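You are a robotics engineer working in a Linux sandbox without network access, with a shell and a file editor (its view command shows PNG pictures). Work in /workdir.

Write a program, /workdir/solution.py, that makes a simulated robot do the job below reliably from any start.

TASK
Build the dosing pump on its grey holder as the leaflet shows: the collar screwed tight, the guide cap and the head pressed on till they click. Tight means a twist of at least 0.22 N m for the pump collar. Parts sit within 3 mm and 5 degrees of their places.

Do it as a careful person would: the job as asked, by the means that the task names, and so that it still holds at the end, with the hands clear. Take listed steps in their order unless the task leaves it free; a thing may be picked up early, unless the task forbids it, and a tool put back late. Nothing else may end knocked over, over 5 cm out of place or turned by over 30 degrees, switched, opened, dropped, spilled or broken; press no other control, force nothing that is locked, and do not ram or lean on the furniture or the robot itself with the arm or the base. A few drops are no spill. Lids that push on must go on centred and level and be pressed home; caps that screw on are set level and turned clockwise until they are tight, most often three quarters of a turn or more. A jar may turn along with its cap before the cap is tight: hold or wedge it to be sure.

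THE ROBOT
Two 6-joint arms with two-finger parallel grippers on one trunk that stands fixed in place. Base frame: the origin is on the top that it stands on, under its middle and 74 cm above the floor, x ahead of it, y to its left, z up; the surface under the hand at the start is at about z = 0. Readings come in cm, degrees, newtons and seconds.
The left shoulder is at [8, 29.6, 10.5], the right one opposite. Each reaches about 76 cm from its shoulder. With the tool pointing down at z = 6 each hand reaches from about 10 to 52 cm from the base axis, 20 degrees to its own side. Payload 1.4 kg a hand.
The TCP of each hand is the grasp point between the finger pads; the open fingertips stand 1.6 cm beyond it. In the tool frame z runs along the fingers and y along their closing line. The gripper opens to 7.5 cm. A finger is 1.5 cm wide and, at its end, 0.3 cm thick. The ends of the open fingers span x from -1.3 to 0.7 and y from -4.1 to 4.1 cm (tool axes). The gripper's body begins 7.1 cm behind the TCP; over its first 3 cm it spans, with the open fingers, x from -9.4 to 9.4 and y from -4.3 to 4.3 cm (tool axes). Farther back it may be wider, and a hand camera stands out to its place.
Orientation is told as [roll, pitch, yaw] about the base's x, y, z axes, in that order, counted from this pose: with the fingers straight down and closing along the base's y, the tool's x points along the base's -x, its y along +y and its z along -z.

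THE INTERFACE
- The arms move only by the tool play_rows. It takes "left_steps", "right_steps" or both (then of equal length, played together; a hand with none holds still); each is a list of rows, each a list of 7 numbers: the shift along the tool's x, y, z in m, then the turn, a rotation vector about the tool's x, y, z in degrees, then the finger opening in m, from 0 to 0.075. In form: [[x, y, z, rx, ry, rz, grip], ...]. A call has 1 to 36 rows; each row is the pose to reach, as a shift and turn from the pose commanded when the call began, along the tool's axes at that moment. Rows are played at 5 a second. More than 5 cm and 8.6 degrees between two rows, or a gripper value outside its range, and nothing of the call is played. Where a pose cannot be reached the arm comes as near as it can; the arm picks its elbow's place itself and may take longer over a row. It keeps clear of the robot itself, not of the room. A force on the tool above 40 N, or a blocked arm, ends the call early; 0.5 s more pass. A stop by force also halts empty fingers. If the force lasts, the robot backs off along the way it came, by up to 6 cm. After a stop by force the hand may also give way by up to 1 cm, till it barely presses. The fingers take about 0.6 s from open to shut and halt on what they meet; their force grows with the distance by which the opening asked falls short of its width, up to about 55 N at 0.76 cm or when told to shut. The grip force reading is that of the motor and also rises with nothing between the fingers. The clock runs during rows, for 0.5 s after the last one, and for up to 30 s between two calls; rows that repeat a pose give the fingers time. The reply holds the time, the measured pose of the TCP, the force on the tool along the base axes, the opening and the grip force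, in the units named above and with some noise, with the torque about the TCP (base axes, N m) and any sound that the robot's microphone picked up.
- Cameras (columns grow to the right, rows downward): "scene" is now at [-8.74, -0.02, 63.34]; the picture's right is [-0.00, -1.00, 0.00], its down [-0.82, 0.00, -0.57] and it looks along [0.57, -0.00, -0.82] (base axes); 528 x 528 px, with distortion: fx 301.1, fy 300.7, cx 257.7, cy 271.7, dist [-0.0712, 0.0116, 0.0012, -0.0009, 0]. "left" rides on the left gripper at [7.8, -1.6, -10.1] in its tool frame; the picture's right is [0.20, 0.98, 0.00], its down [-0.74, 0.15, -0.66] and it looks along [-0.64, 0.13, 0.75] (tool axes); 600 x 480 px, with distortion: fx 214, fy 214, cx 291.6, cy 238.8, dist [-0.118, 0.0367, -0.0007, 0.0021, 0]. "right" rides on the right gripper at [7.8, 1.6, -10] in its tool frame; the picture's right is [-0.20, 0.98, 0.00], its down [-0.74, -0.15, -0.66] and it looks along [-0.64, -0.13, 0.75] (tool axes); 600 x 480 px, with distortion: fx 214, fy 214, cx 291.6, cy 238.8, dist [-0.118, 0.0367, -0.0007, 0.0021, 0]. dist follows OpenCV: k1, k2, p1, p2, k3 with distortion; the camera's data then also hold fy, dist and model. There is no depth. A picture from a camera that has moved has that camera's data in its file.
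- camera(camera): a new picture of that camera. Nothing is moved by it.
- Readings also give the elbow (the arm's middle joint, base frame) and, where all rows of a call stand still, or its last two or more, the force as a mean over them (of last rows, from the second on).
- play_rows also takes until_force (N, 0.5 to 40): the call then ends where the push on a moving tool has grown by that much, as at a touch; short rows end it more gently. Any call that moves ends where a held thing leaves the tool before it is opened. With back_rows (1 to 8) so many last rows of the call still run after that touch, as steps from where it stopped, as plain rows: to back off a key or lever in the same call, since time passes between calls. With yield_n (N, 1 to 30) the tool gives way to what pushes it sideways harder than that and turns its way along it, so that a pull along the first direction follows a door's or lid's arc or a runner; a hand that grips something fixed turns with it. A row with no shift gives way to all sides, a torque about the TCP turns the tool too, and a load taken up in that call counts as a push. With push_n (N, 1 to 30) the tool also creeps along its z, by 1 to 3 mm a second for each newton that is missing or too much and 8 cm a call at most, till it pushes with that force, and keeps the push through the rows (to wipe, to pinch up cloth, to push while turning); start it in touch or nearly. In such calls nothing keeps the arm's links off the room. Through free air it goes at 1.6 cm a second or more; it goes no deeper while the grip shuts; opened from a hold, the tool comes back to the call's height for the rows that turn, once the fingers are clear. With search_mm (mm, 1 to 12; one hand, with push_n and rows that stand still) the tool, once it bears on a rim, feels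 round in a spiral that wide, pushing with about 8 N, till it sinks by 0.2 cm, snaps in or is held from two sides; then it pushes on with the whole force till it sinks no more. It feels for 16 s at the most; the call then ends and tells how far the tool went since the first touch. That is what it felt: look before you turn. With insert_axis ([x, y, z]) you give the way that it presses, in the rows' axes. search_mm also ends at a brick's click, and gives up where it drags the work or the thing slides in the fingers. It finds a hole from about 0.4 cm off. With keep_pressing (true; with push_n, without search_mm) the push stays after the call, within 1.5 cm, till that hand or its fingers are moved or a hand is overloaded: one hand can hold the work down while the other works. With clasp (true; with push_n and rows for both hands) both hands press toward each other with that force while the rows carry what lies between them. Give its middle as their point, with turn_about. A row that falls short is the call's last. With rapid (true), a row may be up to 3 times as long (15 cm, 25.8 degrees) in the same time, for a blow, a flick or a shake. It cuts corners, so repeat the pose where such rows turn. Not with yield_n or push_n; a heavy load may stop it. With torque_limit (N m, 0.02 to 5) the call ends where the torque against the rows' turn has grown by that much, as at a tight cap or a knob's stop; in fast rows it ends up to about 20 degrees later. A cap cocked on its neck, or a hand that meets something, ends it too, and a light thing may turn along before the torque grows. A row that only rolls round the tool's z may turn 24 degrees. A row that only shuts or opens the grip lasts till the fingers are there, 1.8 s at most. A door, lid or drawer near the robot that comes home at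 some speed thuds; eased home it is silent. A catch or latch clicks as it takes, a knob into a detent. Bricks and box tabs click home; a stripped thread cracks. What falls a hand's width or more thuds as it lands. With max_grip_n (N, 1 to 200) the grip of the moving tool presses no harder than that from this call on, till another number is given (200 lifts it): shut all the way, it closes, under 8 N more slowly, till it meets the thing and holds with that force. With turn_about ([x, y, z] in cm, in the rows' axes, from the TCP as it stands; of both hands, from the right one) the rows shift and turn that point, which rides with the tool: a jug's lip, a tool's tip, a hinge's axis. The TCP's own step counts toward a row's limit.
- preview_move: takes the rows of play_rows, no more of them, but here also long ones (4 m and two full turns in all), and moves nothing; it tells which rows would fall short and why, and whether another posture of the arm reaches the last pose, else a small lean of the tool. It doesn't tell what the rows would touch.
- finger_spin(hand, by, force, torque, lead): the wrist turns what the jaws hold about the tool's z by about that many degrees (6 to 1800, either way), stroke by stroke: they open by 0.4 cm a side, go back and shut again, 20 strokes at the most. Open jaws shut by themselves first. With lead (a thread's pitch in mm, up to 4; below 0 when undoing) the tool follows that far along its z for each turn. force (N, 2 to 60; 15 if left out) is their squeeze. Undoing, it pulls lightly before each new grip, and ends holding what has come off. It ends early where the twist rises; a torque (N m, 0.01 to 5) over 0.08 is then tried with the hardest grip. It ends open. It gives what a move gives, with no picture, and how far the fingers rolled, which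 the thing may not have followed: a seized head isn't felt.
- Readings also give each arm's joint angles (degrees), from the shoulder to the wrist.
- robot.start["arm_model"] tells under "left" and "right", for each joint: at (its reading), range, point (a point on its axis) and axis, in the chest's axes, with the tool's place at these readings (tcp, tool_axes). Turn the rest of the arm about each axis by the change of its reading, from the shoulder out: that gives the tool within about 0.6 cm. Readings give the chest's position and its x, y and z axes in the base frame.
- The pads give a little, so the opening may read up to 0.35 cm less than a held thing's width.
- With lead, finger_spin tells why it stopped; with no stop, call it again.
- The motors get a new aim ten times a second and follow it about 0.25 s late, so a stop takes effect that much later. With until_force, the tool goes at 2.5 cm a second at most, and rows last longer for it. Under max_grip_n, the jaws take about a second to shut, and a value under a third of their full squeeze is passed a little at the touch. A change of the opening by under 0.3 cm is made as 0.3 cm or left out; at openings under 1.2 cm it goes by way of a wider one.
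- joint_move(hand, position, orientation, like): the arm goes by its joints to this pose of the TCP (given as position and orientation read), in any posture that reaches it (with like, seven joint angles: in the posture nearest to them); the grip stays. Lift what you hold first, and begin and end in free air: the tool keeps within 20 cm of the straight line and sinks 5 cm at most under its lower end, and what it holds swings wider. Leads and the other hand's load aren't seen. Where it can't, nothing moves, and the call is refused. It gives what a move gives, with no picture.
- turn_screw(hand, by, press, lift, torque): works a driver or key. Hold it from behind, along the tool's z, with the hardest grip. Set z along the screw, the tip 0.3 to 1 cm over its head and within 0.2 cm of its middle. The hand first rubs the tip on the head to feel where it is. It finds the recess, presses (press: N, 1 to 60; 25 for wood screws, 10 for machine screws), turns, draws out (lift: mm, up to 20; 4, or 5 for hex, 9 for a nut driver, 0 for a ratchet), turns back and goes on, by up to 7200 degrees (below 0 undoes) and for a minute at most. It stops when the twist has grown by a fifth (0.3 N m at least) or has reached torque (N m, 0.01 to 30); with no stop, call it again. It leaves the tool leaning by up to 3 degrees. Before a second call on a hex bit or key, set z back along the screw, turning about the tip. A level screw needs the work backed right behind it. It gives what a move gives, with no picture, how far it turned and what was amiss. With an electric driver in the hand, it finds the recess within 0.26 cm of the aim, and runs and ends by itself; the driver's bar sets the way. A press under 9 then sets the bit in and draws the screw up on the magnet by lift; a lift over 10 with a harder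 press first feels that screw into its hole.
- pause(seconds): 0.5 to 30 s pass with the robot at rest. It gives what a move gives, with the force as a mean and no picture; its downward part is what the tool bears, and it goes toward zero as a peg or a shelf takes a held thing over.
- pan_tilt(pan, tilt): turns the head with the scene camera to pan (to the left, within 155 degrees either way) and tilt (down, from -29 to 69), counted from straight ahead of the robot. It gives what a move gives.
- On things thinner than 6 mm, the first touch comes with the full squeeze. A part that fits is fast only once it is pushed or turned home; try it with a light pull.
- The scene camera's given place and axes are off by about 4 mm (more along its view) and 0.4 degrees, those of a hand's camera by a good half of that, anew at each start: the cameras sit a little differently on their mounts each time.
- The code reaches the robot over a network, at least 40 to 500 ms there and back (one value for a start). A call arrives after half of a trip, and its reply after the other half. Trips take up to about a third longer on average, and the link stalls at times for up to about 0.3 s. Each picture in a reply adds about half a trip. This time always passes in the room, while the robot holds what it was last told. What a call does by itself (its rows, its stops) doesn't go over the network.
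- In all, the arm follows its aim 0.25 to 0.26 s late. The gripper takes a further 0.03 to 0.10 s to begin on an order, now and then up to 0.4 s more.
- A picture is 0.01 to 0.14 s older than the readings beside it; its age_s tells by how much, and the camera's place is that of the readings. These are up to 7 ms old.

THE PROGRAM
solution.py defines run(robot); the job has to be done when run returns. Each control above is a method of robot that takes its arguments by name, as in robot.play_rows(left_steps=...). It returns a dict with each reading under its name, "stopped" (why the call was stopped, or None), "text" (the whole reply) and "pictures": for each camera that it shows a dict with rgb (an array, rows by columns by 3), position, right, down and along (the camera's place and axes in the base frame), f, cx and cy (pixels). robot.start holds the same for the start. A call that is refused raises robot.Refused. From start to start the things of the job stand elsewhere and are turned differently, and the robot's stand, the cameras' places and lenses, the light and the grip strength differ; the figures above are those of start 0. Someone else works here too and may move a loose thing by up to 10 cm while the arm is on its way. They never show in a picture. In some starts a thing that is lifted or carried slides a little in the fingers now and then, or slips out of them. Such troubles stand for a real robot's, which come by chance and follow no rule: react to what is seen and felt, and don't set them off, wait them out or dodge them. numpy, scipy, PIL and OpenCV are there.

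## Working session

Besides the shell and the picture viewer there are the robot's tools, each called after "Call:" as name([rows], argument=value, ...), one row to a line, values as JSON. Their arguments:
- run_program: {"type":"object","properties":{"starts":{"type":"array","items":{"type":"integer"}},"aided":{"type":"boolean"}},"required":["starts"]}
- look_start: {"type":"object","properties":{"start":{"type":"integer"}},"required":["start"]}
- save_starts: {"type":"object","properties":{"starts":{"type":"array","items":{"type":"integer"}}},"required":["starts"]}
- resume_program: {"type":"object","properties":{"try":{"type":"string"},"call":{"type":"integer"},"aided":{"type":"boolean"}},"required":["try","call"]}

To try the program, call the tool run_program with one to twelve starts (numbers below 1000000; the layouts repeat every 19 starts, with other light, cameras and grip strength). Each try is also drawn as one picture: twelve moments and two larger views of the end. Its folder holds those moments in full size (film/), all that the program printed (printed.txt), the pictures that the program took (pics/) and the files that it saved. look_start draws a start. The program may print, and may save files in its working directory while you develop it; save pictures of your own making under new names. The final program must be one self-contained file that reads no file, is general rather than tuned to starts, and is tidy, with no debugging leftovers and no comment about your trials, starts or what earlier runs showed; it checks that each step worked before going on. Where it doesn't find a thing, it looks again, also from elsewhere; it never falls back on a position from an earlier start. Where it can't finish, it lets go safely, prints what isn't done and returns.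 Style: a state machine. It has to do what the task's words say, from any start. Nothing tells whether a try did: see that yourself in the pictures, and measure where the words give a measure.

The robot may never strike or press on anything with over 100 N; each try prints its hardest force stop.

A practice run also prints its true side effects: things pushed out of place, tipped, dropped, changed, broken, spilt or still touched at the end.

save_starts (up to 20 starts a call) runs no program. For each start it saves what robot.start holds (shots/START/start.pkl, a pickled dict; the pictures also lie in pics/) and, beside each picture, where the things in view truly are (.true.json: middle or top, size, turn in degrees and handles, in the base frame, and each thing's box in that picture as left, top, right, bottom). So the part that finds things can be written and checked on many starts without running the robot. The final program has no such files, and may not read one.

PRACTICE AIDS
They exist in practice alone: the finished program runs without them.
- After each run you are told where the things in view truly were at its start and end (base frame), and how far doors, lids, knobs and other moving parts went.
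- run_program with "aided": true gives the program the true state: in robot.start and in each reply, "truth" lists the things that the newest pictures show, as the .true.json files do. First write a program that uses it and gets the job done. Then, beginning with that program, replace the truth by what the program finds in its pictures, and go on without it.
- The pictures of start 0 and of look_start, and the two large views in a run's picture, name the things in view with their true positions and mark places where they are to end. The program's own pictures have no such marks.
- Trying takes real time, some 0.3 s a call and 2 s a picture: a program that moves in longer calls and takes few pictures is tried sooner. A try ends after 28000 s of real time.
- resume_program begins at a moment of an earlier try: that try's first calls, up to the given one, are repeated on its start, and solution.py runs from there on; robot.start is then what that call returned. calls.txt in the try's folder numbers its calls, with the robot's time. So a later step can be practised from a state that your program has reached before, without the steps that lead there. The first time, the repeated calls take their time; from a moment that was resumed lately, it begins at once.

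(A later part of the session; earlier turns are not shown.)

```bash
cd /workdir && cat src/d_find.py; cat dev/t7.py
```

```text
# ---------------------------------------------------------------- finding things

# A paint's colour on a wall and on a top, where the table's is 1, 1, 1.
LOOKS = np.array([{
    "wood": ((0.65, 0.42, 0.3), (1.05, 0.68, 0.42)), "grey": ((0.6, 0.62, 0.66), (0.8, 0.83, 0.88)),
    "black": ((0.3, 0.3, 0.3), (0.3, 0.3, 0.3)), "white": ((1.05, 1.05, 1.05), (1.42, 1.42, 1.42)),
    "pale": ((1.22, 1.22, 1.22), (1.4, 1.4, 1.4)), "steel": ((0.78, 0.78, 0.78), (0.95, 0.95, 0.95)),
    "red": ((0.95, 0.22, 0.25), (1.3, 0.33, 0.37)), "blue": ((0.25, 0.55, 0.88), (0.45, 0.82, 1.27)),
    "hand": ((0.3, 0.3, 0.3), (0.3, 0.3, 0.3))}[paint] for paint in PAINTS])
BENCH_LOW, BENCH_HIGH = np.array([2.0, -42.0]), np.array([58.0, 42.0])
LEAFLET = [Hull("white", [(x, y, z) for x, z in ((0, 0), (0.3, 0), (11.5, 27), (11.8, 27)) for y in (-21, 21)])]


def blur(image, pixels):
    return cv2.GaussianBlur(np.asarray(image, np.float32), (0, 0), pixels)


def surface_points(solids):
    return np.vstack([s.frame.to_world(s.edges(np.array([70.0, 50.0, 9.0]), 1.2)[0]) if not isinstance(s, Hull)
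                      else s.corners for s in solids])


def silhouette(view, clouds, margin):
    """A mask of the convex outlines of some clouds of points, grown by margin pixels."""
    mask = np.zeros(view.size[::-1], np.uint8)
    for cloud in clouds:
        uv = view.project(cloud)
        uv = uv[uv[:, 0] > -9e3].astype(np.int32)
        if len(uv):
            cv2.fillConvexPoly(mask, cv2.convexHull(uv), 1)
    return cv2.dilate(mask, cv2.getStructuringElement(cv2.MORPH_ELLIPSE, (2 * margin + 1,) * 2)) > 0


def on_table(view, uv, height=0.0):
    """The points at some height that pixels show; far off for those that look upwards."""
    rays = view.rays(uv)
    return view.pose.p + rays * ((height - view.pose.p[2]) / np.minimum(rays[:, 2], -1e-3))[:, None]


def within_bench(points, margin=0.0):
    return ((points[..., :2] > BENCH_LOW - margin) & (points[..., :2] < BENCH_HIGH + margin)).all(-1)


def find_leaflet(view):
    """The leaflet, by its foot: a long line beyond which the picture turns bright. None if there is none."""
    light = view.colour.mean(-1)

    def brightening(pose, across):
        x, y = np.meshgrid([0.7, -0.6, -1.2, -1.8], across)
        seen = sample(light, view.project(pose.to_world(np.stack([x, y, 0 * x], -1))))
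        return seen[:, 0] - seen[:, 1:].max(1)

    lines = [Pose((x, 0, 0), about_z(yaw)) for x in np.arange(40, 64, 0.4) for yaw in range(-12, 13)]
    steps = [np.percentile(brightening(line, np.arange(-18, 18.1, 1.0)), 30) for line in lines]
    line, step = lines[np.argmax(steps)], max(steps)
    if step < 0.03:
        return None
    across = np.arange(-40, 40.1, 0.5)
    middle = across[np.convolve(ramp(brightening(line, across), 0, step) - 0.5, np.ones(85), "same").argmax()]
    return Body("leaflet", line * Pose((0, middle, 0)), LEAFLET)


def features(ratio, steel=0.0):
    """How a picture, scaled by its ground, departs from it: in colour and in fine ripple."""
    light = ratio.mean(-1)
    ripple = blur(np.abs(light - blur(light, 1.5)), 1.2) + steel
    return np.dstack([blur(ratio, 0.7) - 1, 7 * np.maximum(ripple - 0.012, 0)]).astype(np.float32)


class Template:
    """A shape drawn into a small box of a view."""

    def __init__(self, view, body, low, high):
        grid = np.stack(np.meshgrid(*map(np.arange, low, high)), -1)
        rays = view.rays(grid)
        far, _, self.paint, _ = (a.reshape(grid.shape[:2]) for a in cast([body], view.pose.p, rays))
        points = rays.reshape(grid.shape[:2] + (3,)) * np.minimum(far, 1e3)[..., None]
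        down, right = (np.diff(points, axis=axis, prepend=0, append=0) for axis in (0, 1))
        steps = [np.where(np.linalg.norm(a, axis=-1, keepdims=True) < np.linalg.norm(b, axis=-1, keepdims=True), a, b)
                 for a, b in ((down[:-1], down[1:]), (right[:, :-1], right[:, 1:]))]
        top = np.abs(unit(np.cross(*steps))[..., 2:])
        self.colour = LOOKS[self.paint, 0] * (1 - top) + LOOKS[self.paint, 1] * top
        self.window = cv2.dilate((self.paint != NOTHING).astype(np.float32), np.ones((3, 3)), iterations=4)

    def features(self, ground):
        ratio = np.where(self.paint[..., None] == NOTHING, 1.0, self.colour / ground)
        return features(blur(ratio, 0.8), 0.06 * blur(self.paint == PAINTS.index("steel"), 1.0))


class Sighting(NamedTuple):
    score: float
    body: Body


class Foreground:
    """What a view shows in front of the table, the boards and the leaflet, where no clouds of points hide it."""

    PAD = 200

    def __init__(self, view, clouds, boards, sheets):
        self.view, colour = view, view.colour
        self.open = ~silhouette(view, clouds, 3)
        coarse = np.stack(np.meshgrid(*[np.arange(1.5, size, 4) for size in view.size]), -1)
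        near = within_bench(on_table(view, coarse), 12.0).reshape(coarse.shape[:2])
        self.open &= cv2.resize(near.astype(np.uint8), tuple(view.size), interpolation=cv2.INTER_NEAREST) > 0
        light = colour.mean(-1)
        plain = (np.ptp(colour, axis=-1) < 0.25 * light) & (light > 0.5)
        self.bare = ~silhouette(view, boards + sheets, 3)
        inner = np.ones((7, 7), bool)
        board = ndimage.binary_erosion(silhouette(view, boards, 0), inner[2:, 2:])
        sheet = ndimage.binary_erosion(silhouette(view, sheets, 0), inner)
        sheet &= ndimage.binary_erosion(plain & (light > 0.75), inner[4:, 4:])
        self.grounds, self.features = [], np.zeros(colour.shape[:2] + (4,), np.float32)
        for area, typical in ((self.bare, plain), (board, paint_match("wood", colour) > 0.5), (sheet, plain)):
            usual = area & typical & self.open
            if usual.sum() > 100:
                self.features[area] = features(self._over_ground(usual))[area]
                self.grounds.append((area, np.median(colour[usual], axis=0)))

    def _over_ground(self, usual):
        """The picture divided by the smooth colour of some of its pixels, odd ones left out."""
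        colour, weight = self.view.colour, usual
        mean = np.r_[np.median(colour[usual], axis=0), 1.0].astype(np.float32)
        for tolerance in (0.2, 0.1, 0.1):
            small = cv2.resize(np.dstack([colour, np.ones_like(usual)]) * weight[..., None], None, fx=0.25, fy=0.25,
                               interpolation=cv2.INTER_AREA)
            small = cv2.resize(blur(small, 2.5) + 0.02 * blur(small, 8.0) + 1e-4 * mean, tuple(self.view.size))
            ratio = colour / small[..., :3] * small[..., 3:]
            weight = usual & (np.abs(ratio.mean(-1) - 1) < tolerance)
        return ratio

    def close(self, body):
        """Leave out a body that has been recognised."""
        self.open &= ~silhouette(self.view, body.clouds, 1)

    def tiles(self, paint, size=44):
        """Middles of the squares of the picture in which something of a paint may be."""
        colour = self.view.colour
        fitting = paint_match(paint, colour) > 0.7 if paint in ("red", "blue", "wood") else np.ptp(colour, axis=-1) < 0.3
        rows, columns = np.nonzero(fitting & self.open & (np.linalg.norm(self.features, axis=-1) > 0.17))
        squares, counts = np.unique(np.c_[columns, rows] // size, axis=0, return_counts=True)
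        return (squares[counts > 5] + 0.5) * size

    def _scores(self, template, corner, span, layers):
        """How well the template fits, from 0 to 1, at each shift up to span pixels."""
        box = tuple(slice(first + self.PAD - span, first + self.PAD + size + span)
                    for first, size in zip(corner[::-1], template.window.shape))
        sums = np.zeros((4, 2 * span + 1, 2 * span + 1))
        for weight, seen, ground in layers:
            if weight[box].any():
                expected = template.features(ground)
                sums += [cv2.matchTemplate(image, kernel, cv2.TM_CCORR) for image, kernel in (
                    (seen[box], expected), ((seen[box] ** 2).sum(-1), template.window),
                    (weight[box], (expected ** 2).sum(-1)), (weight[box], np.float32(template.paint != NOTHING)))]
        shared, there, wanted, shown = np.maximum(sums, 1e-3)
        likeness = shared / np.sqrt((there + 0.002 * template.window.sum()) * wanted)
        return likeness * ramp(shared / wanted, 0.1, 0.5) * ramp(shown / (template.paint != NOTHING).sum(), 0.15, 0.75) ** 0.5

    def search(self, name, stances, level=lambda point: 0.0, span=26):
        """Sightings of a shape in any of its stances, which are its poses on the table at the origin."""
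        view, found, layers = self.view, [], []
        for area, ground in self.grounds:
            weight = np.float32(area & self.open)
            layers.append([cv2.copyMakeBorder(image, *[self.PAD] * 4, cv2.BORDER_CONSTANT)
                           for image in (weight, self.features * weight[..., None])] + [ground])
        shape = surface_points(SHAPES[name])
        for middle, stance in itertools.product(self.tiles(SHAPES[name][0].paint), stances):
            points = stance.to_world(shape)
            centre = (points.min(0) + points.max(0)) / 2
            spot = on_table(view, middle, centre[2])[0]
            uv = view.project(points + spot - centre)
            low, high = np.floor(uv.min(0)).astype(int) - 4, np.ceil(uv.max(0)).astype(int) + 5
            if not within_bench(spot, 12.0) or (high - low).max() > 170:
                continue
            score = self._scores(Template(view, Body(name, stance.shifted(spot - centre)), low, high), low, span, layers)
            for row, column in zip(*np.nonzero((score == ndimage.maximum_filter(score, 9)) & (score > 0.4))):
                pixel = middle + [column - span, row - span]
                spot = on_table(view, pixel, centre[2] + level(on_table(view, pixel, centre[2] + 0.8)[0]))[0]
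                if within_bench(spot):
                    found.append(Sighting(float(score[row, column]), Body(name, stance.shifted(spot - centre))))
        return sorted(found, key=lambda sighting: -sighting.score)

    def strangers(self):
        """Centre, radius and height of the coloured things that are left; clear tops are allowed for."""
        view, things = self.view, []
        colour, eye = view.colour, view.pose.p
        vivid = self.open & self.bare & (np.ptp(colour, axis=-1) > 0.6 * colour.mean(-1) + 0.1)
        for hue in range(3):
            labels, count = ndimage.label(ndimage.binary_closing(vivid & (colour.argmax(-1) == hue), iterations=2))
            for label in np.flatnonzero(np.bincount(labels.ravel())[1:] > 20) + 1:
                spots = on_table(view, np.argwhere(labels == label)[:, ::-1]) - eye
                ranges, angles = np.hypot(*spots.T[:2]), np.arctan2(spots[:, 1], spots[:, 0])
                radius = np.ptp(angles) * ranges.min() / 2 + 0.2
                centre = eye + about_z(np.degrees(angles.min() + angles.max()) / 2)[:, 0] * (ranges.min() + radius)
                height = eye[2] * (1 - (ranges.min() + radius) / ranges.max())
                if radius < 6 and within_bench(centre, 4.0):
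                    things.append((centre, radius, 1.3 * height + 0.5))
        return things


def turned(yaws):
    return [Pose((0, 0, 0), about_z(yaw)) for yaw in yaws]
from lib import *
import time
class R: pass
ST=[int(a) for a in sys.argv[1:]] or list(range(19))+list(range(100,119))
IM=[];LB=[]
for s in ST:
    d=pickle.load(open(f'/workdir/shots/{s}/start.pkl','rb')); v=View(d['pictures']['scene'],TP); r=R(); r.start=d
    job=Job(r); T=json.load(open(f'/workdir/shots/{s}/pics/000_scene.true.json'))['things']
    B=true_bodies(T); t=time.time(); out=[]
    L=find_leaflet(v); tl=[x for x in T if x['name']=='leaflet' and x['centre'][1]<40][0]
    c=L.pose.to_world([9.65,0,0]); out.append(f"L{c[0]-tl['centre'][0]:4.1f}{c[1]-tl['centre'][1]:5.1f}{L.pose.yaw-tl['yaw']-90:3.0f}")
    clouds=sum((arm_clouds(a) for a in job.arms),[])+[np.array(list(itertools.product((-6,6),(-6,6),(0,10))))]
    fg=Foreground(v,clouds,[],L.clouds); f=fg.search('holder',turned([0])); H=f[0].body; fg.close(H); g=fg.search('tray',turned([0])); Tr=g[0].body
    fit([v],[H,Tr],[Prior(b,b.pose,(1,1,.01),(.01,.01,3)) for b in(H,Tr)],(4,3,2,2))
    out.append(f'H{f[0].score:.2f} T{g[0].score:.2f}{(Tr.pose.p-H.pose.p)[:2].round(1)}')
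    fg=Foreground(v,clouds+H.clouds[1:2],H.clouds[:1]+Tr.clouds,L.clouds)
    for n in 'collar cap head cage piston barrel gasket spring ball'.split():
        if n not in B: out.append(n[:4]+' ----- '); continue
        b=B[n]; f=fg.search(n,turned(range(0,360,15) if n=='head' else [0]),lambda p:b.pose.p[2])
        ok=lambda x:np.linalg.norm(x.body.pose.p-b.pose.p)<1.6
        g,w=max([x.score for x in f if ok(x)]+[0]),max([x.score for x in f if np.linalg.norm(x.body.pose.p-b.pose.p)>2.5]+[0]); out.append(f"{n[:4]} {g*100:2.0f}/{w*100:2.0f}{'!' if w>=g else ' '}")
        if n in('barrel','spring','ball') and w>g-.05:
            bad=[x for x in f if np.linalg.norm(x.body.pose.p-b.pose.p)>2.5][0].body
            for q,sc in((b,g),(bad,w)):
                u,k=v.project(q.pose.p+UP*(4 if n=='barrel' else 1)).astype(int)+40; im=cv2.copyMakeBorder(np.clip(v.colour*150,0,255).astype(np.uint8),40,40,40,40,0)[k-24:k+24,u-24:u+24]
                IM.append(cv2.resize(im,(144,144),interpolation=cv2.INTER_CUBIC)); LB.append(f"{s} {n[:4]} {sc*100:.0f}" if q is b else f"x{sc*100:.0f} {q.pose.p[0]:.0f},{q.pose.p[1]:.0f}")
        if f and f[0].score>.6: fg.close(f[0].body)
    print(f'{s:3}',' '.join(out),f'{time.time()-t:.1f}s')
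    if len(ST)<4:
        F=fg.features; im=np.hstack([np.clip(v.colour*150,0,255)*(.4+.6*fg.open[...,None]),np.clip(128+F[...,:3]*200,0,255),np.repeat(np.clip(F[...,3:]*200,0,255),3,-1)]).astype(np.uint8)
        cv2.imwrite('/workdir/view/a.png',cv2.resize(im[150:450,:,::-1],None,fx=1.5,fy=1.5))
if len(ST)>3: sheet(IM[:112],14,'/workdir/view/a.png',LB[:112])
```

```bash
cd /workdir && cat src/e_arms.py src/f_bench.py src/g_plan.py
```

```text
# ---------------------------------------------------------------- the arms

TABLE_POINTS = np.array(list(itertools.product(np.arange(10, 50, 1.5), np.arange(-32, 30, 1.5), [0.0])))


class Setback(Exception):
    """A step did not go as planned."""


class Link:
    """The robot and its newest readings."""

    def __init__(self, robot):
        self.robot, self.reading = robot, robot.start

    def call(self, control, **arguments):
        try:
            reply = getattr(self.robot, control)(**arguments)
        except self.robot.Refused as refusal:
            raise Setback(f"{control} was refused: {refusal}") from refusal
        if "left_position" in reply:
            self.reading = reply
        return reply

    def view(self, camera):
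        return View(self.call("camera", camera=camera)["pictures"][camera], TABLE_POINTS)


class Chain:
    """The joints of one arm as the robot's own model gives them."""

    def __init__(self, model, chest):
        self.used = [i for i, (low, high) in enumerate(model["range"]) if high > low]
        self.zero, self.range = (np.array(model[key])[self.used] for key in ("at", "range"))
        self.points = np.array(model["point"])[self.used] + chest
        self.axes = unit(np.array(model["axis"])[self.used])
        self.end = Pose(np.add(model["tcp"], chest), squared_up(np.transpose(model["tool_axes"])))

    def frames(self, q):
        """The tool's pose, and a point and the axis of each joint."""
        link, points, axes = Pose(), [], []
        for angle, point, axis in zip(np.radians(q - self.zero), self.points, self.axes):
            points.append(link.to_world(point))
            axes.append(link.R @ axis)
            rotation = turn(axis * angle)
            link = link * Pose(point - rotation @ point, rotation)
        return link * self.end, np.array(points), np.array(axes)

    def tool(self, q):
        return self.frames(q)[0]

    def jacobian(self, q):
        tool, points, axes = self.frames(q)
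        return tool, np.vstack([np.cross(axes, tool.p - points).T, axes.T])

    def solve(self, pose, seed=None):
        """Joint angles that give the pose, whatever their ranges; None if there are none."""
        if seed is None:
            swing = bearing(pose.p - self.points[0]) - bearing(self.end.p - self.points[0])
            seed = self.zero + np.eye(6)[0] * self.axes[0, 2] * wrap(swing)
        q, weights = np.array(seed, float), np.array([1, 1, 1, 20, 20, 20.0])
        for _ in range(25):
            tool, jacobian = self.jacobian(q)
            miss, jacobian = tool.step_to(pose) * weights, jacobian * weights[:, None]
            if np.linalg.norm(miss) < 2e-3:
                return q
            step = np.linalg.solve(jacobian.T @ jacobian + 0.5 * np.eye(6), jacobian.T @ miss)
            q += np.degrees(step * min(1, 0.5 / np.abs(step).max()))
        return None


def eased(count):
    """Shares of a way, for so many rows, that begin and end gently."""
    t = np.arange(1, count + 1) / count
    return (t + t * t * (3 - 2 * t)) / 2


class Arm:
    """One arm with its camera. Poses are true ones, as far as pictures have corrected the readings."""

    FRICTION = np.array([0.33, 1.1, 0.9, 0.9, 0.45, 0.55])
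    STIFFNESS = np.array([80.0, 80.0, 80.0, 10.0, 10.0, 10.0])
    WIDEST = 7.5

    def __init__(self, link, hand):
        self.link, self.hand = link, hand
        start = link.reading
        self.chain = Chain(start["arm_model"][hand], start["chest position"])
        self.offsets, self.base_shift, self.drift = np.zeros(6), np.zeros(3), np.zeros(6)
        self.lead_up, self.lead_down = self.FRICTION.copy(), -self.FRICTION
        self.command, self.grip = self.read_pose, self.opening
        self.mount = self.command.inverse() * View(start["pictures"][hand], TABLE_POINTS).stated

    @property
    def read_pose(self):
        return Pose(self.link.reading[f"{self.hand}_position"], tool_axes(*self.link.reading[f"{self.hand}_orientation"]))

    @property
    def opening(self):
        return self.link.reading[f"{self.hand}_opening"]

    @property
    def q(self):
        return self.chain.solve(self.read_pose, np.array(self.link.reading[f"{self.hand}_joint angles"])[self.chain.used])

    @property
    def pose(self):
        return self.pose_at(self.q)

    def pose_at(self, q):
        return self.chain.tool(q + self.offsets).shifted(self.base_shift).stepped(self.drift)

    def joints_for(self, pose, seed=None, margin=2.5):
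        """The joint readings at a pose, or None if it is out of reach."""
        q = self.chain.solve(pose.stepped(-self.drift).shifted(-self.base_shift), seed)
        if q is None:
            return None
        q -= self.offsets
        return q if (np.abs(q - self.chain.range.mean(1)) < np.ptp(self.chain.range, axis=1) / 2 - margin).all() else None

    def heading_to(self, point):
        return bearing(point - self.chain.points[0])

    def look(self):
        view = self.link.view(self.hand)
        view.joints, view.pose = self.q, self.pose * self.mount
        view.fingers = Fingers(view, self.mount, self.opening)
        return view

    def trust(self, view):
        """Take over where a fitted picture says that the hand is."""
        self.drift = np.zeros(6)
        self.drift = self.pose_at(view.joints).step_to(view.pose * self.mount.inverse())

    def calibrate(self, views, landmark):
        """Find the joints' offsets from pictures that were fitted to a landmark."""
        def misses(x):
            self.offsets, self.base_shift = x[:6], x[6:]
            rows = [x / np.r_[np.full(6, 3.0), 0.5, 0.5, 0.15]]
            for view in views:
                error = self.pose_at(view.joints) * self.mount * view.pose.inverse()
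                rows += [(error.to_world(landmark) - landmark) / 0.12, np.degrees(turn_vector(error.R)) / 0.35]
            return np.concatenate(rows)

        self.drift = np.zeros(6)
        return np.abs(misses(least_squares(misses, np.zeros(9), loss="soft_l1", diff_step=1e-3, x_scale=1.0).x)).max()

    def anchor(self):
        """Command the pose that is read. Rows count from the command, which a stop leaves unknown."""
        self.command, reading = self.read_pose, self.link.reading
        self.link.call("joint_move", hand=self.hand, position=reading[f"{self.hand}_position"],
                       orientation=reading[f"{self.hand}_orientation"], like=reading[f"{self.hand}_joint angles"])

    def play(self, aims, **options):
        """Play rows through the aims, which are poses as the robot reads them."""
        for first in range(0, len(aims), 36):
            chunk = aims[first:first + 36]
            steps = [self.command.inverse() * aim for aim in chunk]
            rows = [np.r_[s.p / 100, np.degrees(turn_vector(s.R)), self.grip / 100].tolist() for s in steps]
            reply = self.link.call("play_rows", **{f"{self.hand}_steps": rows}, **options)
            if reply["stopped"] or "out of reach" in reply["text"]:
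                self.anchor()
                break
            self.command = chunk[-1]
        return reply

    def follow(self, path, hold=2, load=None, **options):
        """Move through joint readings, each command leading its joint by what friction takes.

        load is a force, in newtons, that the tool is to put on what it touches at the end.
        """
        here, way, aims = self.q, np.zeros(6), []
        lag = np.clip(self.chain.solve(self.command, here) - here, -1.7 * self.FRICTION, 1.7 * self.FRICTION)
        stuck = np.where(np.abs(path[-1] - here) < 0.8, lag, 0)
        up, down = np.maximum(self.lead_up, stuck), np.minimum(self.lead_down, stuck)
        for q in path:
            moved = np.abs(q - here) > 0.1
            way, here = np.where(moved, np.sign(q - here), way), np.where(moved, q, here)
            aims.append(here + np.select([way > 0, way < 0], [up, down], 0.5 * lag))
        if load is not None:
            aims.append(aims[-1] + np.degrees(self.chain.jacobian(here)[1][:3].T @ load / 100 / self.STIFFNESS))
        reply = self.play(self._spaced(aims) + [self.chain.tool(aims[-1])] * hold, **options)
        if load is None and not options and not reply["stopped"]:
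            self._learn(way, aims[-1] - self.q)
        return reply

    def _spaced(self, aims):
        poses, last = [], self.chain.solve(self.command, self.q)
        for q in aims:
            step = self.chain.tool(last).step_to(self.chain.tool(q))
            count = int(max(np.linalg.norm(step[:3]) / 4.6, np.degrees(np.linalg.norm(step[3:])) / 8.0)) + 1
            poses += [self.chain.tool(last + (q - last) * (i + 1) / count) for i in range(count)]
            last = q
        return poses

    def _learn(self, way, lag):
        usual = np.clip(lag * way, 0.2 * self.FRICTION, 2 * self.FRICTION) * way
        self.lead_up += np.where(way > 0, 0.5 * (usual - self.lead_up), 0)
        self.lead_down += np.where(way < 0, 0.5 * (usual - self.lead_down), 0)

    def line(self, goal, pace):
        """Joint readings along the straight way to a pose, pace cm apart."""
        start, q, path = self.pose, self.q, []
        step = start.step_to(goal)
        length = max(np.linalg.norm(step[:3]), np.degrees(np.linalg.norm(step[3:])) / 4)
        for share in eased(int(length / pace) + 2):
            q = self.joints_for(start.stepped(step * share), q, margin=1.2)
            if q is None:
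                raise Setback(f"the {self.hand} hand cannot reach {np.round(goal.p)}")
            path.append(q)
        return path

    def slide(self, goal, pace=1.5, **options):
        return self.follow(self.line(goal, pace), **options)

    def nudge(self, point, goal, axes, joints, **options):
        """Bring a point of the tool frame to a goal, along some base axes and by some joints alone."""
        q, here = self.q, self.pose.to_world(point)
        _, pivots, directions = self.chain.frames(q + self.offsets)
        levers = np.cross(directions, here - pivots).T[np.ix_(axes, joints)]
        step = np.zeros(6)
        step[joints] = np.degrees(np.linalg.pinv(levers) @ (goal - here)[axes])
        return self.follow([q + step * share for share in eased(int(np.abs(step).max() / 0.5) + 1)], **options)

    def trim(self, point, goal):
        """Take out what friction has left of a sideways miss, with the wrist, whose levers are short."""
        for _ in range(4):
            if np.linalg.norm((self.pose.to_world(point) - goal)[:2]) > 0.055:
                self.nudge(point, goal, [0, 1], [3, 4, 5])

    def set_grip(self, opening, force=None):
        self.grip = float(np.clip(opening, 0.0, self.WIDEST))
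        return self.play([self.command] * 2, **({"max_grip_n": force} if force else {}))


# ---------------------------------------------------------------- the bench and ways across it

# Cuts across a finger up to its heel, and the gripper's body with its camera, in the tool frame.
FINGER_ROOM = np.array(FINGER[:4] + [(-6.0, -9.2, 0.9, 2.3), (-7.1, -9.4, 0.9, 2.3)])[::-1]
LINK_RADIUS = 4.5
BODY_POINTS = np.array(list(itertools.product(np.linspace(-9.4, 9.4, 11), np.linspace(-4.3, 4.3, 6), (-7.1, -10, -13))))


def hand_points(opening):
    points = []
    for z in np.linspace(1.6, -7.1, 12):
        far, near, thickness = (np.interp(z, FINGER_ROOM[:, 0], FINGER_ROOM[:, i]) for i in (1, 2, 3))
        across = np.linspace(far, near, int(near - far) + 2)
        points += [(x, side * (opening / 2 + y), z) for x in across for side in (-1, 1) for y in (0, thickness)]
    return np.vstack([points, BODY_POINTS])


class Post:
    """An upright obstacle: a rectangle with rounded corners, from the table up to a height."""

    def __init__(self, centre, top, radius=0.0, half=(0.0, 0.0), yaw=0.0):
        self.frame, self.top = Pose(np.r_[centre[:2], 0.0], about_z(yaw)), top
        self.radius, self.half = radius, np.array(half)

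    def distance(self, points):
        local = self.frame.to_local(points)
        out = np.abs(local[..., :2]) - self.half
        side = np.linalg.norm(np.maximum(out, 0), axis=-1) + np.minimum(out.max(-1), 0) - self.radius
        above = local[..., 2] - self.top
        return np.where((side > 0) & (above > 0), np.hypot(side, above), np.maximum(side, above))


class Wall:
    """A leaning sheet, given by a point of its foot and the way that it faces."""

    def __init__(self, foot, facing):
        self.foot, self.facing = foot, facing

    def distance(self, points):
        return (points - self.foot) @ self.facing


def link_points(arm, q):
    """Points along the middle of an arm's links."""
    joints = arm.chain.frames(q)[1]
    return np.vstack([np.linspace(a, b, 6) for a, b in zip(joints[1:], joints[2:])])


def arm_clouds(arm):
    """Clouds of points whose convex outlines cover an arm in a picture."""
    ball = unit(np.array([p for p in itertools.product((-1, 0, 1), repeat=3) if any(p)])) * (LINK_RADIUS + 1)
    joints, points = arm.chain.frames(arm.q)[1], hand_points(arm.opening)
    fingers, body = np.split(points, [-len(BODY_POINTS)])
    camera = np.vstack([arm.mount.p + 0.6 * ball, body])
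    plate = joints[0] * [1, 1, 0] + list(itertools.product((-5, 5), (-11, 11), (0, 1)))
    return [np.vstack([a + ball, b + ball]) for a, b in zip(joints, joints[1:])] + [plate] + [
        arm.pose.to_world(cloud) for cloud in (fingers[fingers[:, 1] < 0], fingers[fingers[:, 1] > 0], camera)]


class OtherArm:
    """An arm that stands still, as an obstacle."""

    def __init__(self, arm, q):
        self.hand = cKDTree(arm.pose_at(q).to_world(hand_points(arm.opening)))
        self.links = cKDTree(link_points(arm, q))

    def distance(self, points):
        return np.minimum(self.hand.query(points)[0] - 1.0, self.links.query(points)[0] - LINK_RADIUS)


def posts_of(body):
    """Posts that enclose a body, one for each of its solids."""
    posts = []
    for solid in body.solids:
        frame = body.pose * solid.frame
        if isinstance(solid, Hull):
            low, high = solid.corners.min(0), solid.corners.max(0)
            posts.append(Post(frame.to_world((low + high) / 2), frame.p[2] + high[2], 0, (high - low)[:2] / 2, frame.yaw))
        elif isinstance(solid, Ball):
            posts.append(Post(frame.p, frame.p[2] + solid.radius, solid.radius))
        else:
            radius, length = solid.a.max(0)
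            a, b = frame.to_world([UP * solid.a[:, 1].min(), UP * length])
            top = max(a[2], b[2]) + radius * np.sin(np.radians(frame.tilt))
            posts.append(Post((a + b) / 2, top, radius, (np.linalg.norm((b - a)[:2]) / 2, 0), bearing(b - a)))
    return posts


class Bench:
    """What stands where."""

    def __init__(self):
        self.holder = self.tray = None
        self.built, self.loose = [], {}
        self.others = [Post((0, 0), 70.0, 3.0), Post((0, 0), 3.0, 6.0)]

    @property
    def fixed(self):
        return [body for body in (self.holder, self.tray) if body] + self.built

    def obstacles(self, without=None):
        bodies = self.fixed + [body for body in self.loose.values() if body is not without]
        if self.tray:
            bodies.append(Body("bar", self.tray.pose))
        return [post for body in bodies for post in posts_of(body)] + self.others


def clearance(points, obstacles):
    return min((obstacle.distance(points).min() for obstacle in obstacles), default=np.inf)


def sweep(arm, start, end):
    """Joint readings along the direct way between two postures."""
    step = arm.pose_at(start).step_to(arm.pose_at(end))
    rows = max(np.linalg.norm(step[:3]) / 3.0, np.degrees(np.linalg.norm(step[3:])) / 5.5, np.abs(end - start).max() / 7)
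    return [start + (end - start) * share for share in eased(int(rows) + 2)]


def raised(arm, pose, height):
    """The posture above a pose at some height, leaning the tool as far as that takes."""
    heading = bearing(-pose.R[:, 0])
    spot = np.r_[pose.p[:2], max(height, pose.p[2])]
    radial = arm.heading_to(spot)
    for axes in [pose.R] + [leaning(h, lean) for h in (heading, radial) for lean in (20, 28, 36, 44)]:
        q = arm.joints_for(Pose(spot, axes), margin=4.0)
        if q is not None:
            return q
    return None


def route(arm, goal, points, obstacles):
    """The simplest way to a pose on which the given points of the tool frame keep clear."""
    end = arm.joints_for(goal)
    if end is None:
        raise Setback(f"the {arm.hand} hand cannot reach {np.round(goal.p)}")

    def room(path):
        cloud = np.array([arm.pose_at(q).to_world(points) for q in path])
        links = np.array([link_points(arm, q) for q in path])
        return min(clearance(cloud, obstacles), cloud[..., 2].min(), clearance(links, obstacles) - LINK_RADIUS)

    wanted = min(2.5, 0.8 * room([arm.q, end]))
    ways = []
    for height in (0, 12, 16, 20, 24):
        up, over = raised(arm, arm.pose, height), raised(arm, goal, height)
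        for stops in ([up], [over], [up, over]) if height else ([],):
            if all(q is not None for q in stops):
                stops = [arm.q] + stops + [end]
                path = [q for a, b in zip(stops, stops[1:]) if np.abs(b - a).max() > 0.5 for q in sweep(arm, a, b)]
                path = path or [end]
                ways.append((room(path), path))
                if ways[-1][0] >= wanted:
                    return path
    return max(ways, key=lambda way: way[0])[1]


# ---------------------------------------------------------------- the steps and their grasps

class Step(NamedTuple):
    part: str
    width: float    # across the place where the fingers take it
    tip: float      # height of the fingertips over its foot
    squeeze: float  # newtons
    entry: float    # height of its foot when it meets what is built so far
    seat: float     # height of its foot when it is let go
    aside: float = 0.0  # from its axis to the wall by which it is taken


STEPS = [
    Step("gasket", 0.6, -0.2, 12, RIM + 0.2, RIM + 0.1, aside=2.15),
    Step("barrel", 3.52, 7.3, 25, 8.3, 1.76),
    Step("ball", 1.6, 0.25, 15, 10.1, 10.1),
    Step("cage", 2.95, 0.95, 15, 10.1, 9.35),
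    Step("spring", 2.6, 1.7, 10, 10.1, 8.7),
    Step("piston", 1.3, 5.4, 25, 10.1, 8.2),
    Step("collar", 5.68, 0.75, 25, 15.7, 7.45),
    Step("cap", 4.2, 0.3, 40, 15.7, 9.3),
    Step("head", 3.96, 1.3, 40, 15.7, 14.2),
]
PINCH = np.array([0.05, 0.0, 1.15])
TIP_CORNERS = np.array([(x, 0.0, z) for z, far, near, _ in FINGER[:2] for x in (far, near)])
LOOK_HEIGHT = 4.5
SCREW_LEAN, STROKE, THREAD_PITCH = 15.0, 85.0, 0.38


class Grasp(NamedTuple):
    arm: Arm
    heading: float
    lean: float
    opening: float
    aside: float

    def pose(self, step, foot):
        """The tool's pose with its fingers at an upright part."""
        axes = leaning(self.heading, self.lean)
        overhang = -((TIP_CORNERS - PINCH) @ axes[2]).min()
        return Pose(foot + UP * (step.tip + overhang) - axes @ (PINCH + [0, self.aside, 0]), axes)


def grasps(arms, step, body, obstacles):
    """The grasps that reach a standing part and keep clear of the rest, the best first."""
    foot = body.pose.p
    near = [obstacle for obstacle in obstacles if obstacle.distance(foot[None])[0] < 20]
    openings = {min(step.width + spare, Arm.WIDEST) for spare in (2.2, 1.4, 0.8)}
    swept = {opening: np.vstack([hand_points(step.width), hand_points(opening)]) for opening in openings}
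    options = [Grasp(arm, arm.heading_to(foot) + swing, *rest) for arm, swing, *rest in itertools.product(
        arms, range(-105, 106, 15), range(2, 43, 5), openings, {step.aside, -step.aside})]

    def effort(grasp):
        reach = np.linalg.norm((foot - grasp.arm.chain.points[0])[:2])
        swing = abs(grasp.heading - grasp.arm.heading_to(foot))
        return swing / 60 + abs(grasp.lean - 20) / 15 + max(reach - 32, 0) / 10 - grasp.opening / 2

    queue = sorted((effort(grasp), i, False) for i, grasp in enumerate(options))
    while queue:
        cost, i, rated = heapq.heappop(queue)
        grasp = options[i]
        tool = grasp.pose(step, foot)
        if not rated:
            points = tool.to_world(swept[grasp.opening])
            room = min(clearance(points, near), points[-len(BODY_POINTS):, 2].min())
            if room > 0.1:
                heapq.heappush(queue, (cost + 3 * max(1.5 - room, 0) ** 2, i, True))
        elif all(grasp.arm.joints_for(tool.shifted(UP * z), margin=4.0) is not None for z in (0, LOOK_HEIGHT)):
            yield grasp
```

```bash
cd /workdir && cat src/h_job.py; cat dev/harness.py; cat solution.py
```

```text
# ---------------------------------------------------------------- the job

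class Job:
    """The state machine. Each state is a method that returns the next one."""

    def __init__(self, robot):
        self.link = Link(robot)
        self.arms = [Arm(self.link, hand) for hand in ("left", "right")]
        self.bench = Bench()
        self.todo = list(STEPS)
        self.grasp = self.held = self.in_hand = None

    @property
    def step(self):
        return self.todo[0]

    @property
    def arm(self):
        return self.grasp.arm

    @property
    def watcher(self):
        return next(arm for arm in self.arms if arm is not self.arm)

    def on_axis(self, height):
        return np.r_[self.bench.holder.pose.p[:2], height]

    # -- moves that several states use

    def travel(self, arm, goal):
        points = hand_points(max(arm.opening, arm.grip))
        if self.held and arm is self.arm:
            points = np.vstack([points, self.in_hand.to_world(surface_points(self.held.solids))])
        other = next(a for a in self.arms if a is not arm)
        if np.linalg.norm(goal.p - arm.pose.p) > 8:
            arm.drift = np.zeros(6)
        reply = arm.follow(route(arm, goal, points, self.bench.obstacles() + [OtherArm(other, other.q)]))
        if reply["stopped"]:
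            raise Setback(f"the {arm.hand} arm was stopped: {reply['stopped']}")

    def park(self, arm):
        goal = Pose(arm.chain.points[0] * [1, 1, 0] + [18, 0, 24], leaning(0, 30))
        if np.linalg.norm(arm.pose.p - goal.p) > 4:
            self.travel(arm, goal)

    def face_holder(self, arm, back, height, lean, aside=0.0):
        heading = arm.heading_to(self.bench.holder.pose.p)
        spot = self.on_axis(height) + about_z(heading) @ [-back, aside, 0]
        self.travel(arm, Pose(spot, leaning(arm.heading_to(spot), lean)))

    def sight_holder(self, arm, span):
        view = arm.look()
        bodies = self.bench.fixed + [view.fingers]
        shift = Outline(view, bodies).best_shift(view, span)
        shifts = {(view, body): shift for body in self.bench.fixed}
        support = fit([view], bodies, [Prior(view, view.pose, 1.5, 3.0)], (8, 6, 4, 3, 2, 2), shifts)
        return view, support[view, self.bench.holder][0]

    def measure_held(self, settled=True):
        """Where the held part is, from both hands' pictures. A settled one keeps its place unless it has slid."""
        views = [self.arm.look(), self.watcher.look()]
        fingers = [view.fingers for view in views]
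        priors = [Prior(view, view.pose, 0.3, 0.5) for view in views]
        fit(views, self.bench.fixed + fingers, priors, (5, 3, 2))
        camera, poses, tries = self.arm.mount.inverse(), [view.pose for view in views], []
        kept = (0.15, (2, 2), 0.06) if settled else (0.4, (3, 2, 2), 0.06)
        for slack, spans, bonus in (kept, (1.0, (6, 4, 3, 2, 2), 0.0)):
            for view, pose in zip(views, poses):
                view.pose = pose
            self.held.pose = views[0].pose * camera * self.in_hand
            grip = Prior(self.held, camera * self.in_hand, slack * np.array([0.25, 0.1, 0.4]),
                         slack * np.array([1.0, 4.0, 4.0]), camera.R, views[0], self.in_hand.to_local(PINCH))
            support = fit(views, self.bench.fixed + [self.held] + fingers, priors + [grip], spans)
            shares = [support[view, self.held][0] for view in views]
            tries.append((np.mean(shares) + bonus, shares, self.held.pose, [view.pose for view in views]))
        _, shares, self.held.pose, poses = max(tries, key=lambda attempt: attempt[0])
        for arm, view, pose in zip((self.arm, self.watcher), views, poses):
            view.pose = pose
            arm.trust(view)
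        self.in_hand = self.arm.pose.inverse() * self.held.pose
        return shares

    def tool_for(self, foot):
        """The tool's pose that stands the held part upright with its foot at a point."""
        part = self.arm.pose * self.in_hand
        upright = turn(np.cross(part.R[:, 2], UP)) @ part.R
        if self.step.part == "head":
            upright = about_z(self.bench.holder.pose.yaw - 90)
        return Pose(foot, upright) * self.in_hand.inverse()

    def pump_poses(self, grasp, body):
        """The tool's poses over the pump and at the seat, if this grasp reaches them."""
        heading = grasp.arm.heading_to(self.bench.holder.pose.p)
        if self.step.part == "head":
            heading = grasp.heading + self.bench.holder.pose.yaw - 90 - body.pose.yaw
            if abs(abs(wrap(body.pose.yaw - grasp.heading)) - 90) < 42:
                return None
        turned = grasp._replace(heading=heading)
        poses = [turned.pose(self.step, self.on_axis(z)) for z in (self.step.entry + 2.5, self.step.seat)]
        return poses if all(grasp.arm.joints_for(pose, margin=4.0) is not None for pose in poses) else None

    # -- states

    def start(self):
        for arm in self.arms:
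            arm.anchor()
            self.park(arm)
        return self.survey

    def calibrate(self):
        for arm in self.arms:
            view = arm.look()
            view.pose, view.hidden[int(0.6 * view.size[1]):] = arm.mount, 1
            fingers = Body("fingers", Pose(), finger_solids(arm.opening))
            shifts = {(view, fingers): Outline(view, [fingers]).best_shift(view, 12)}
            fit([view], [fingers], [Prior(view, arm.mount, 0.3, 0.25)], (4, 3, 2, 2), shifts)
            arm.mount, views = view.pose, []
            for place in ((14, 20, 22), (5, 18, 16, 8), (3, 13, 10), (5, 18, 22, -8)):
                self.face_holder(arm, *place)
                view, share = self.sight_holder(arm, 12 if views else 44)
                if share > 0.45:
                    views.append(view)
                    arm.calibrate(views, self.on_axis(3.0))
            self.park(arm)
        return self.find

    def approach(self):
        body = self.bench.loose[self.step.part]
        options = grasps(self.arms, self.step, body, self.bench.obstacles(body))
        self.grasp = next((grasp for grasp in options if self.pump_poses(grasp, body)), None)
        if self.grasp is None:
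            raise Setback("no grasp")
        self.park(self.watcher)
        self.arm.grip = self.grasp.opening
        self.travel(self.arm, self.grasp.pose(self.step, body.pose.p).shifted(UP * LOOK_HEIGHT))
        return self.pick

    def sight_part(self, body, span):
        view = self.arm.look()
        pose = view.pose
        bodies = self.bench.fixed + [body, view.fingers]
        shifts = {(view, body): Outline(view, [body, view.fingers]).best_shift(view, span)}
        priors = [Prior(view, pose, (0.3, 0.3, 0.15), 0.35), Prior(body, self.stand, (1.5, 1.5, 0.02), (0.1, 0.1, 15))]
        support = fit([view], bodies, priors, (4, 3, 2, 2), shifts)
        self.arm.trust(view)
        return support[view, body][0]

    def pick(self):
        arm, body = self.arm, self.bench.loose[self.step.part]
        self.stand = body.pose
        for height, span in ((2.0, 24), (0.7, 8), (0.0, 6)):
            if self.sight_part(body, span) < 0.3:
                raise Setback("not there")
            goal = self.grasp.pose(self.step, body.pose.p).shifted(UP * height)
            arm.slide(goal, 0.8)
        if np.linalg.norm((arm.pose.p - goal.p)[:2]) > 0.12:
            arm.trim(np.zeros(3), goal.p)
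        self.sight_part(body, 4)
        self.in_hand = arm.pose.inverse() * body.pose
        self.in_hand.p[1] += self.grasp.aside - self.in_hand.to_world(UP * self.step.tip)[1]
        arm.set_grip(0, self.step.squeeze)
        arm.slide(arm.pose.shifted(UP * LOOK_HEIGHT))
        if not -0.45 < arm.opening - self.step.width < 0.3:
            raise Setback("missed")
        self.held = self.bench.loose.pop(self.step.part)
        return self.carry

    def carry(self):
        self.travel(self.arm, self.pump_poses(self.grasp, self.held)[0])
        self.face_holder(self.watcher, 15, max(self.step.entry + 7, 17), 18)
        return self.align

    def align(self):
        arm = self.arm
        self.measure_held(settled=False)
        mouth = self.sight_stem() if self.step.part in ("cap", "head") else self.on_axis(0)
        for gap in (1.3, 0.45):
            arm.slide(self.tool_for(np.r_[mouth[:2], self.step.entry + gap]), 0.5)
            self.measure_held()
        for _ in range(3):
            if np.linalg.norm((self.held.pose.p - mouth)[:2]) > 0.06:
                arm.trim(self.in_hand.p, mouth)
                self.measure_held()
        return self.insert

    def sight_stem(self):
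        """Where the top of the piston's stem is; it has some play."""
        piston = next(body for body in self.bench.built if body.name == "piston")
        piston.pose = Pose(self.on_axis(7.85))
        views = [arm.look() for arm in self.arms]
        bodies = self.bench.fixed + [self.held] + [view.fingers for view in views]
        shifts = {}
        for view in views:
            outline = Outline(view, bodies, 1.5)
            outline.keep(outline.points[:, 2] > 15)
            outline.keep(outline.owner == bodies.index(piston))
            if len(outline.uv) > 4:
                shifts[view, piston] = outline.best_shift(view, 10)
        support = fit(views, bodies, [Prior(piston, piston.pose, (0.03, 0.03, 0.25), (3, 3, 1), pivot=UP)], (2, 2), shifts)
        print("stem", piston.pose.to_world(UP * STEM) - self.on_axis(0), [support[view, piston] for view in views], shifts.values())
        return piston.pose.to_world(UP * STEM)

    def insert(self):
        arm = self.arm
        arm.nudge(self.in_hand.p, self.on_axis(max(self.step.entry - 0.5, self.step.seat)), [2], [1])
        self.measure_held()
        if self.step.seat < self.step.entry - 0.6:
            arm.slide(self.tool_for(self.on_axis(self.step.seat)), 0.4)
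            self.measure_held()
        return self.press if self.step.part in ("cap", "head") else self.let_go

    def press(self):
        arm = self.arm
        arm.set_grip(0, 200)
        for force in range(4, 37, 3):
            goal = self.tool_for(self.on_axis((arm.pose * self.in_hand).p[2]))
            reply = arm.follow([arm.joints_for(goal, arm.q, margin=0)], hold=3, load=-UP * force)
            if "snap" in reply["text"] or "click" in reply["text"]:
                arm.follow([arm.q])
                self.measure_held()
                return self.let_go
        raise Setback("no click")

    def collar_pose(self, swing, sunk=0.0):
        heading = self.arm.heading_to(self.on_axis(0)) + swing
        foot = self.on_axis(self.bench.built[-1].pose.p[2] - sunk)
        return self.grasp._replace(heading=heading, lean=SCREW_LEAN).pose(self.step, foot)

    @property
    def swing(self):
        return wrap(bearing(-self.arm.pose.R[:, 0]) - self.arm.heading_to(self.on_axis(0)))

    def stroke(self, end, pace, lead=0.0, **options):
        """Turn the hand about the pump's axis, sinking by lead for each turn."""
        arm, start, path = self.arm, self.swing, [self.arm.q]
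        for swing in np.linspace(start, end, int(abs(end - start) / pace) + 2)[1:]:
            path.append(arm.joints_for(self.collar_pose(swing, lead * (start - swing) / 360), path[-1], margin=0))
        return arm.follow(path[1:], **options)

    @property
    def twist(self):
        return self.link.reading[f"{self.arm.hand}_ft_torque"][2]

    def screw(self):
        arm, collar = self.arm, self.bench.built[-1]
        self.park(self.watcher)
        arm.set_grip(7.2)
        arm.slide(self.collar_pose(self.swing))
        self.stroke(STROKE, 7.0)
        view = arm.look()
        priors = [Prior(view, view.pose, 0.3, 0.5), Prior(collar, collar.pose, (0.1, 0.1, 0.5), (2, 2, 1))]
        fit([view], self.bench.fixed + [view.fingers], priors, (5, 3, 2, 2))
        arm.trust(view)
        arm.slide(self.collar_pose(STROKE), 0.5)
        arm.set_grip(0, 14)
        reply = self.stroke(-STROKE, 5.5, THREAD_PITCH, torque_limit=0.3)
        if reply["stopped"]:
            return self.tighten
        self.free_twist = self.twist
        return self.screw

    def tighten(self):
        start = self.swing
        for extra in np.arange(2.0, 16.0, 1.5):
            self.stroke(start - extra, 5.0, hold=3)
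            print("twist", self.swing - start, self.twist, self.free_twist)
            if self.twist - self.free_twist > 0.32:
                break
        self.arm.follow([self.arm.q])
        self.arm.set_grip(7.2)
        self.stroke(0, 7.0)
        self.todo.pop(0)
        return self.find

    def let_go(self):
        arm = self.arm
        arm.set_grip(self.step.width + 1.2)
        arm.slide(arm.pose.shifted(UP * 3.0))
        return self.check

    def check(self):
        body, self.held = self.held, None
        if self.step.part not in ("ball", "cage", "spring"):
            body.pose = Pose(self.on_axis(self.step.seat), about_z(body.pose.yaw))
            views = [self.arm.look(), self.watcher.look()]
            priors = [Prior(view, view.pose, 0.3, 0.5) for view in views] + [Prior(body, body.pose, 0.3, (3, 3, 5))]
            fit(views, self.bench.fixed + [body] + [view.fingers for view in views], priors, (5, 4, 3, 2, 2))
            self.bench.built.append(body)
        if self.step.part == "collar":
            return self.screw
        self.todo.pop(0)
        return self.find if self.todo else None
"""dev wrapper: logs calls, fits; checkpoints at each state; optional truth for finding"""
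import lib, pickle, os, time, traceback, copy
from lib import *
class Proxy:
    def __init__(s,robot,n=0): s.r=robot; s.start=robot.start; s.Refused=robot.Refused; s.n=n; s.log=[]; s.truth={}; s.note(robot.start)
    def note(s,r):
        for t in r.get('truth') or []:
            if t['name']!='leaflet' or t['centre'][1]<40: s.truth[t['name']]=t
    def __getattr__(s,name):
        def f(**k):
            r=getattr(s.r,name)(**k); s.n+=1; s.note(r)
            s.log.append((s.n,name,k,{a:b for a,b in r.items() if a not in('truth',)}))
            extra=[l for l in r['text'].split('\n') if l.split(':')[0] not in KNOWN and 'joints allow' not in l and l!='taken']
            if r['stopped'] or extra: print(f'   [{s.n} {name}]',r['stopped'],extra)
            return r
        return f
KNOWN={'time_s','chest position','chest axes','head pan, tilt'}|{h+'_'+k for h in('left','right') for k in('position','orientation','force','ft_torque','opening','finger_force','joint angles','elbow','mean force')}
G={'px':None,'k':0,'state':'','draw':True,'job':None}
_fit=lib.fit
def fit_logged(views,bodies,priors,*a,**k):
    sup=_fit(views,bodies,priors,*a,**k)
    if G['draw'] and any(b.name not in('holder','tray','fingers') and b not in G['job'].bench.built for b in bodies):
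        t=time.process_time(); os.makedirs('fits',exist_ok=True); G['k']+=1
        ims=[overlay(v,bodies,420,span=2) for v in views]
        lab=[' '.join(f'{b.name[:4]}{sup[v,b][0]*100:.0f}' for b in bodies if (v,b) in sup and sup[v,b][1]) for v in views]
        sheet(ims,len(ims),f"fits/{G['px'].n:04d}_{G['state']}_{G['k']}.jpg",lab)
    return sup
lib.fit=fit_logged
def wrap_method(cls,name,after):
    f=getattr(cls,name)
    def g(self,*a,**k):
        r=f(self,*a,**k); after(self,r,*a,**k); return r
    g.__name__=name; setattr(cls,name,g)
def true_of(name):
    n={v:k for k,v in TN.items()}[name]; t=G['px'].truth.get(n)
    return t and f"true {t['centre']} tilt {t['tilt']} z {t['foot_top_z']}"+(f" yaw {t['yaw']}" if name=='head' else '')
def save_job(job,state):
    r=job.link.robot; rd=job.link.reading; job.link.robot=None; job.link.reading={k:v for k,v in rd.items() if k!='pictures'}
    os.makedirs('ck',exist_ok=True); pickle.dump((job,state,G['px'].truth),open(f"ck/{G['px'].n}.pkl",'wb')); job.link.robot=r; job.link.reading=rd
def drive(robot,resume=None,stop=None,state=None,setup=None):
    if resume:
        run,n=resume; px=Proxy(robot,n); job,name,truth=pickle.load(open(glob.glob(f'/workdir/runs/{run}*/ck/{n}.pkl')[0],'rb')); job.link.robot=px
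        px.truth={**truth,**px.truth}; name=state or name
    else:
        px=Proxy(robot); job=lib.Job(px); name='start'
    G['px']=px; G['job']=job
    if setup: setup(job)
    try:
        while name:
            G['state']=name+'_'+(job.todo[0].part if job.todo else ''); save_job(job,name)
            print(f"== {px.n} t={job.link.reading['time_s']} cpu={time.process_time():.0f} {G['state']}")
            if stop and stop(job,name): break
            nxt=job.advance(getattr(job,name)) if hasattr(job,'advance') else getattr(job,name)()
            name=nxt.__name__ if nxt else None
    except Exception: print(traceback.format_exc()[-1500:])
    finally: pickle.dump(px.log,open('log.pkl','wb'))
    return job
def truth_finder():
    def survey(self):
        v=self.link.view('scene'); T=G['px'].truth
        f=search_upright(v,SHAPES['holder'][:2],(15,-20),(50,20))[0][1]
        self.bench.holder=H=Body('holder',Pose(f)); self.bench.tray=Tr=Body('tray',Pose(f+[3,12.55,0]))
        lib.fit([v],[H,Tr],[Prior(b,b.pose,(1,1,.01),(.01,.01,3)) for b in(H,Tr)],(3,2,2,2))
        print('holder',H.pose.p,H.pose.yaw,'tray',Tr.pose.p-H.pose.p,Tr.pose.yaw)
        self.bench.loose=true_bodies(T.values())
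        for n,t in T.items():
            if n=='leaflet':
                d=about_z(t['yaw']+90)[:,0]; self.bench.others.append(Wall(np.r_[t['centre'][:2],0]-d*9.65,unit(-d+UP*.4)))
            elif n not in TN: self.bench.others.append(Post(t['centre'],t['foot_top_z'][1],max(t['size'][:2])/2))
        return self.calibrate
    def find(self):
        for a in self.arms: self.park(a)
        self.link.view('scene'); B=true_bodies(G['px'].truth.values()); self.bench.loose[self.step.part]=B[self.step.part]
        return self.approach
    lib.Job.survey=survey; lib.Job.find=find
def verbose():
    J=lib.Job
    wrap_method(J,'measure_held',lambda s,r,**k:print('  held',s.held.pose.p-s.on_axis(0),f'tilt {s.held.pose.tilt:.1f} yaw {s.held.pose.yaw:.0f} sup',np.array(r),'in',s.in_hand.p,f'o {s.arm.opening}','F',s.link.reading[s.arm.hand+'_force'],true_of(s.held.name)))
    wrap_method(J,'sight_part',lambda s,r,b,*a:print('  part',b.pose.p,f'sup {r:.2f} toolerr',s.arm.pose.p-s.grasp.pose(s.step,b.pose.p).p,true_of(b.name)))
    wrap_method(J,'approach',lambda s,r:s.grasp and print('  grasp',s.arm.hand,np.array(s.grasp[1:]),'radial',round(s.arm.heading_to(s.arm.pose.p))))
    wrap_method(lib.Arm,'calibrate',lambda s,r,*a:print('  cal',s.hand,s.offsets,s.base_shift,f'max {r:.1f}'))
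    wrap_method(lib.Arm,'set_grip',lambda s,r,*a:print('  grip',a,s.opening,s.link.reading[s.hand+'_finger_force']))
    wrap_method(lib.Arm,'slide',lambda s,r,g,*a,**k:print('     slide err',s.pose.p-g.p))
    wrap_method(lib.Arm,'nudge',lambda s,r,p,g,ax,*a,**k:print('     nudge err',(s.pose.to_world(p)-g)[ax]))

import sys
sys.path.insert(0,'/workdir/dev')
from harness import *
def setup(j):
    j.todo=lib.STEPS[len(lib.STEPS)-len(j.todo):]
    for b in j.bench.built: b.solids=SHAPES[b.name]
def run(robot):
    truth_finder(); verbose()
    wrap_method(lib.Arm,'follow',lambda s,r,*a,**k:k.get('load') is not None and print('   load',k['load'][2],(s.pose*G['job'].in_hand).p-G['job'].on_axis(0),round((s.pose*G['job'].in_hand).tilt,1),r[s.hand+'_force'],r[s.hand+'_ft_torque']))
    drive(robot,resume=('019',349),setup=setup)
```

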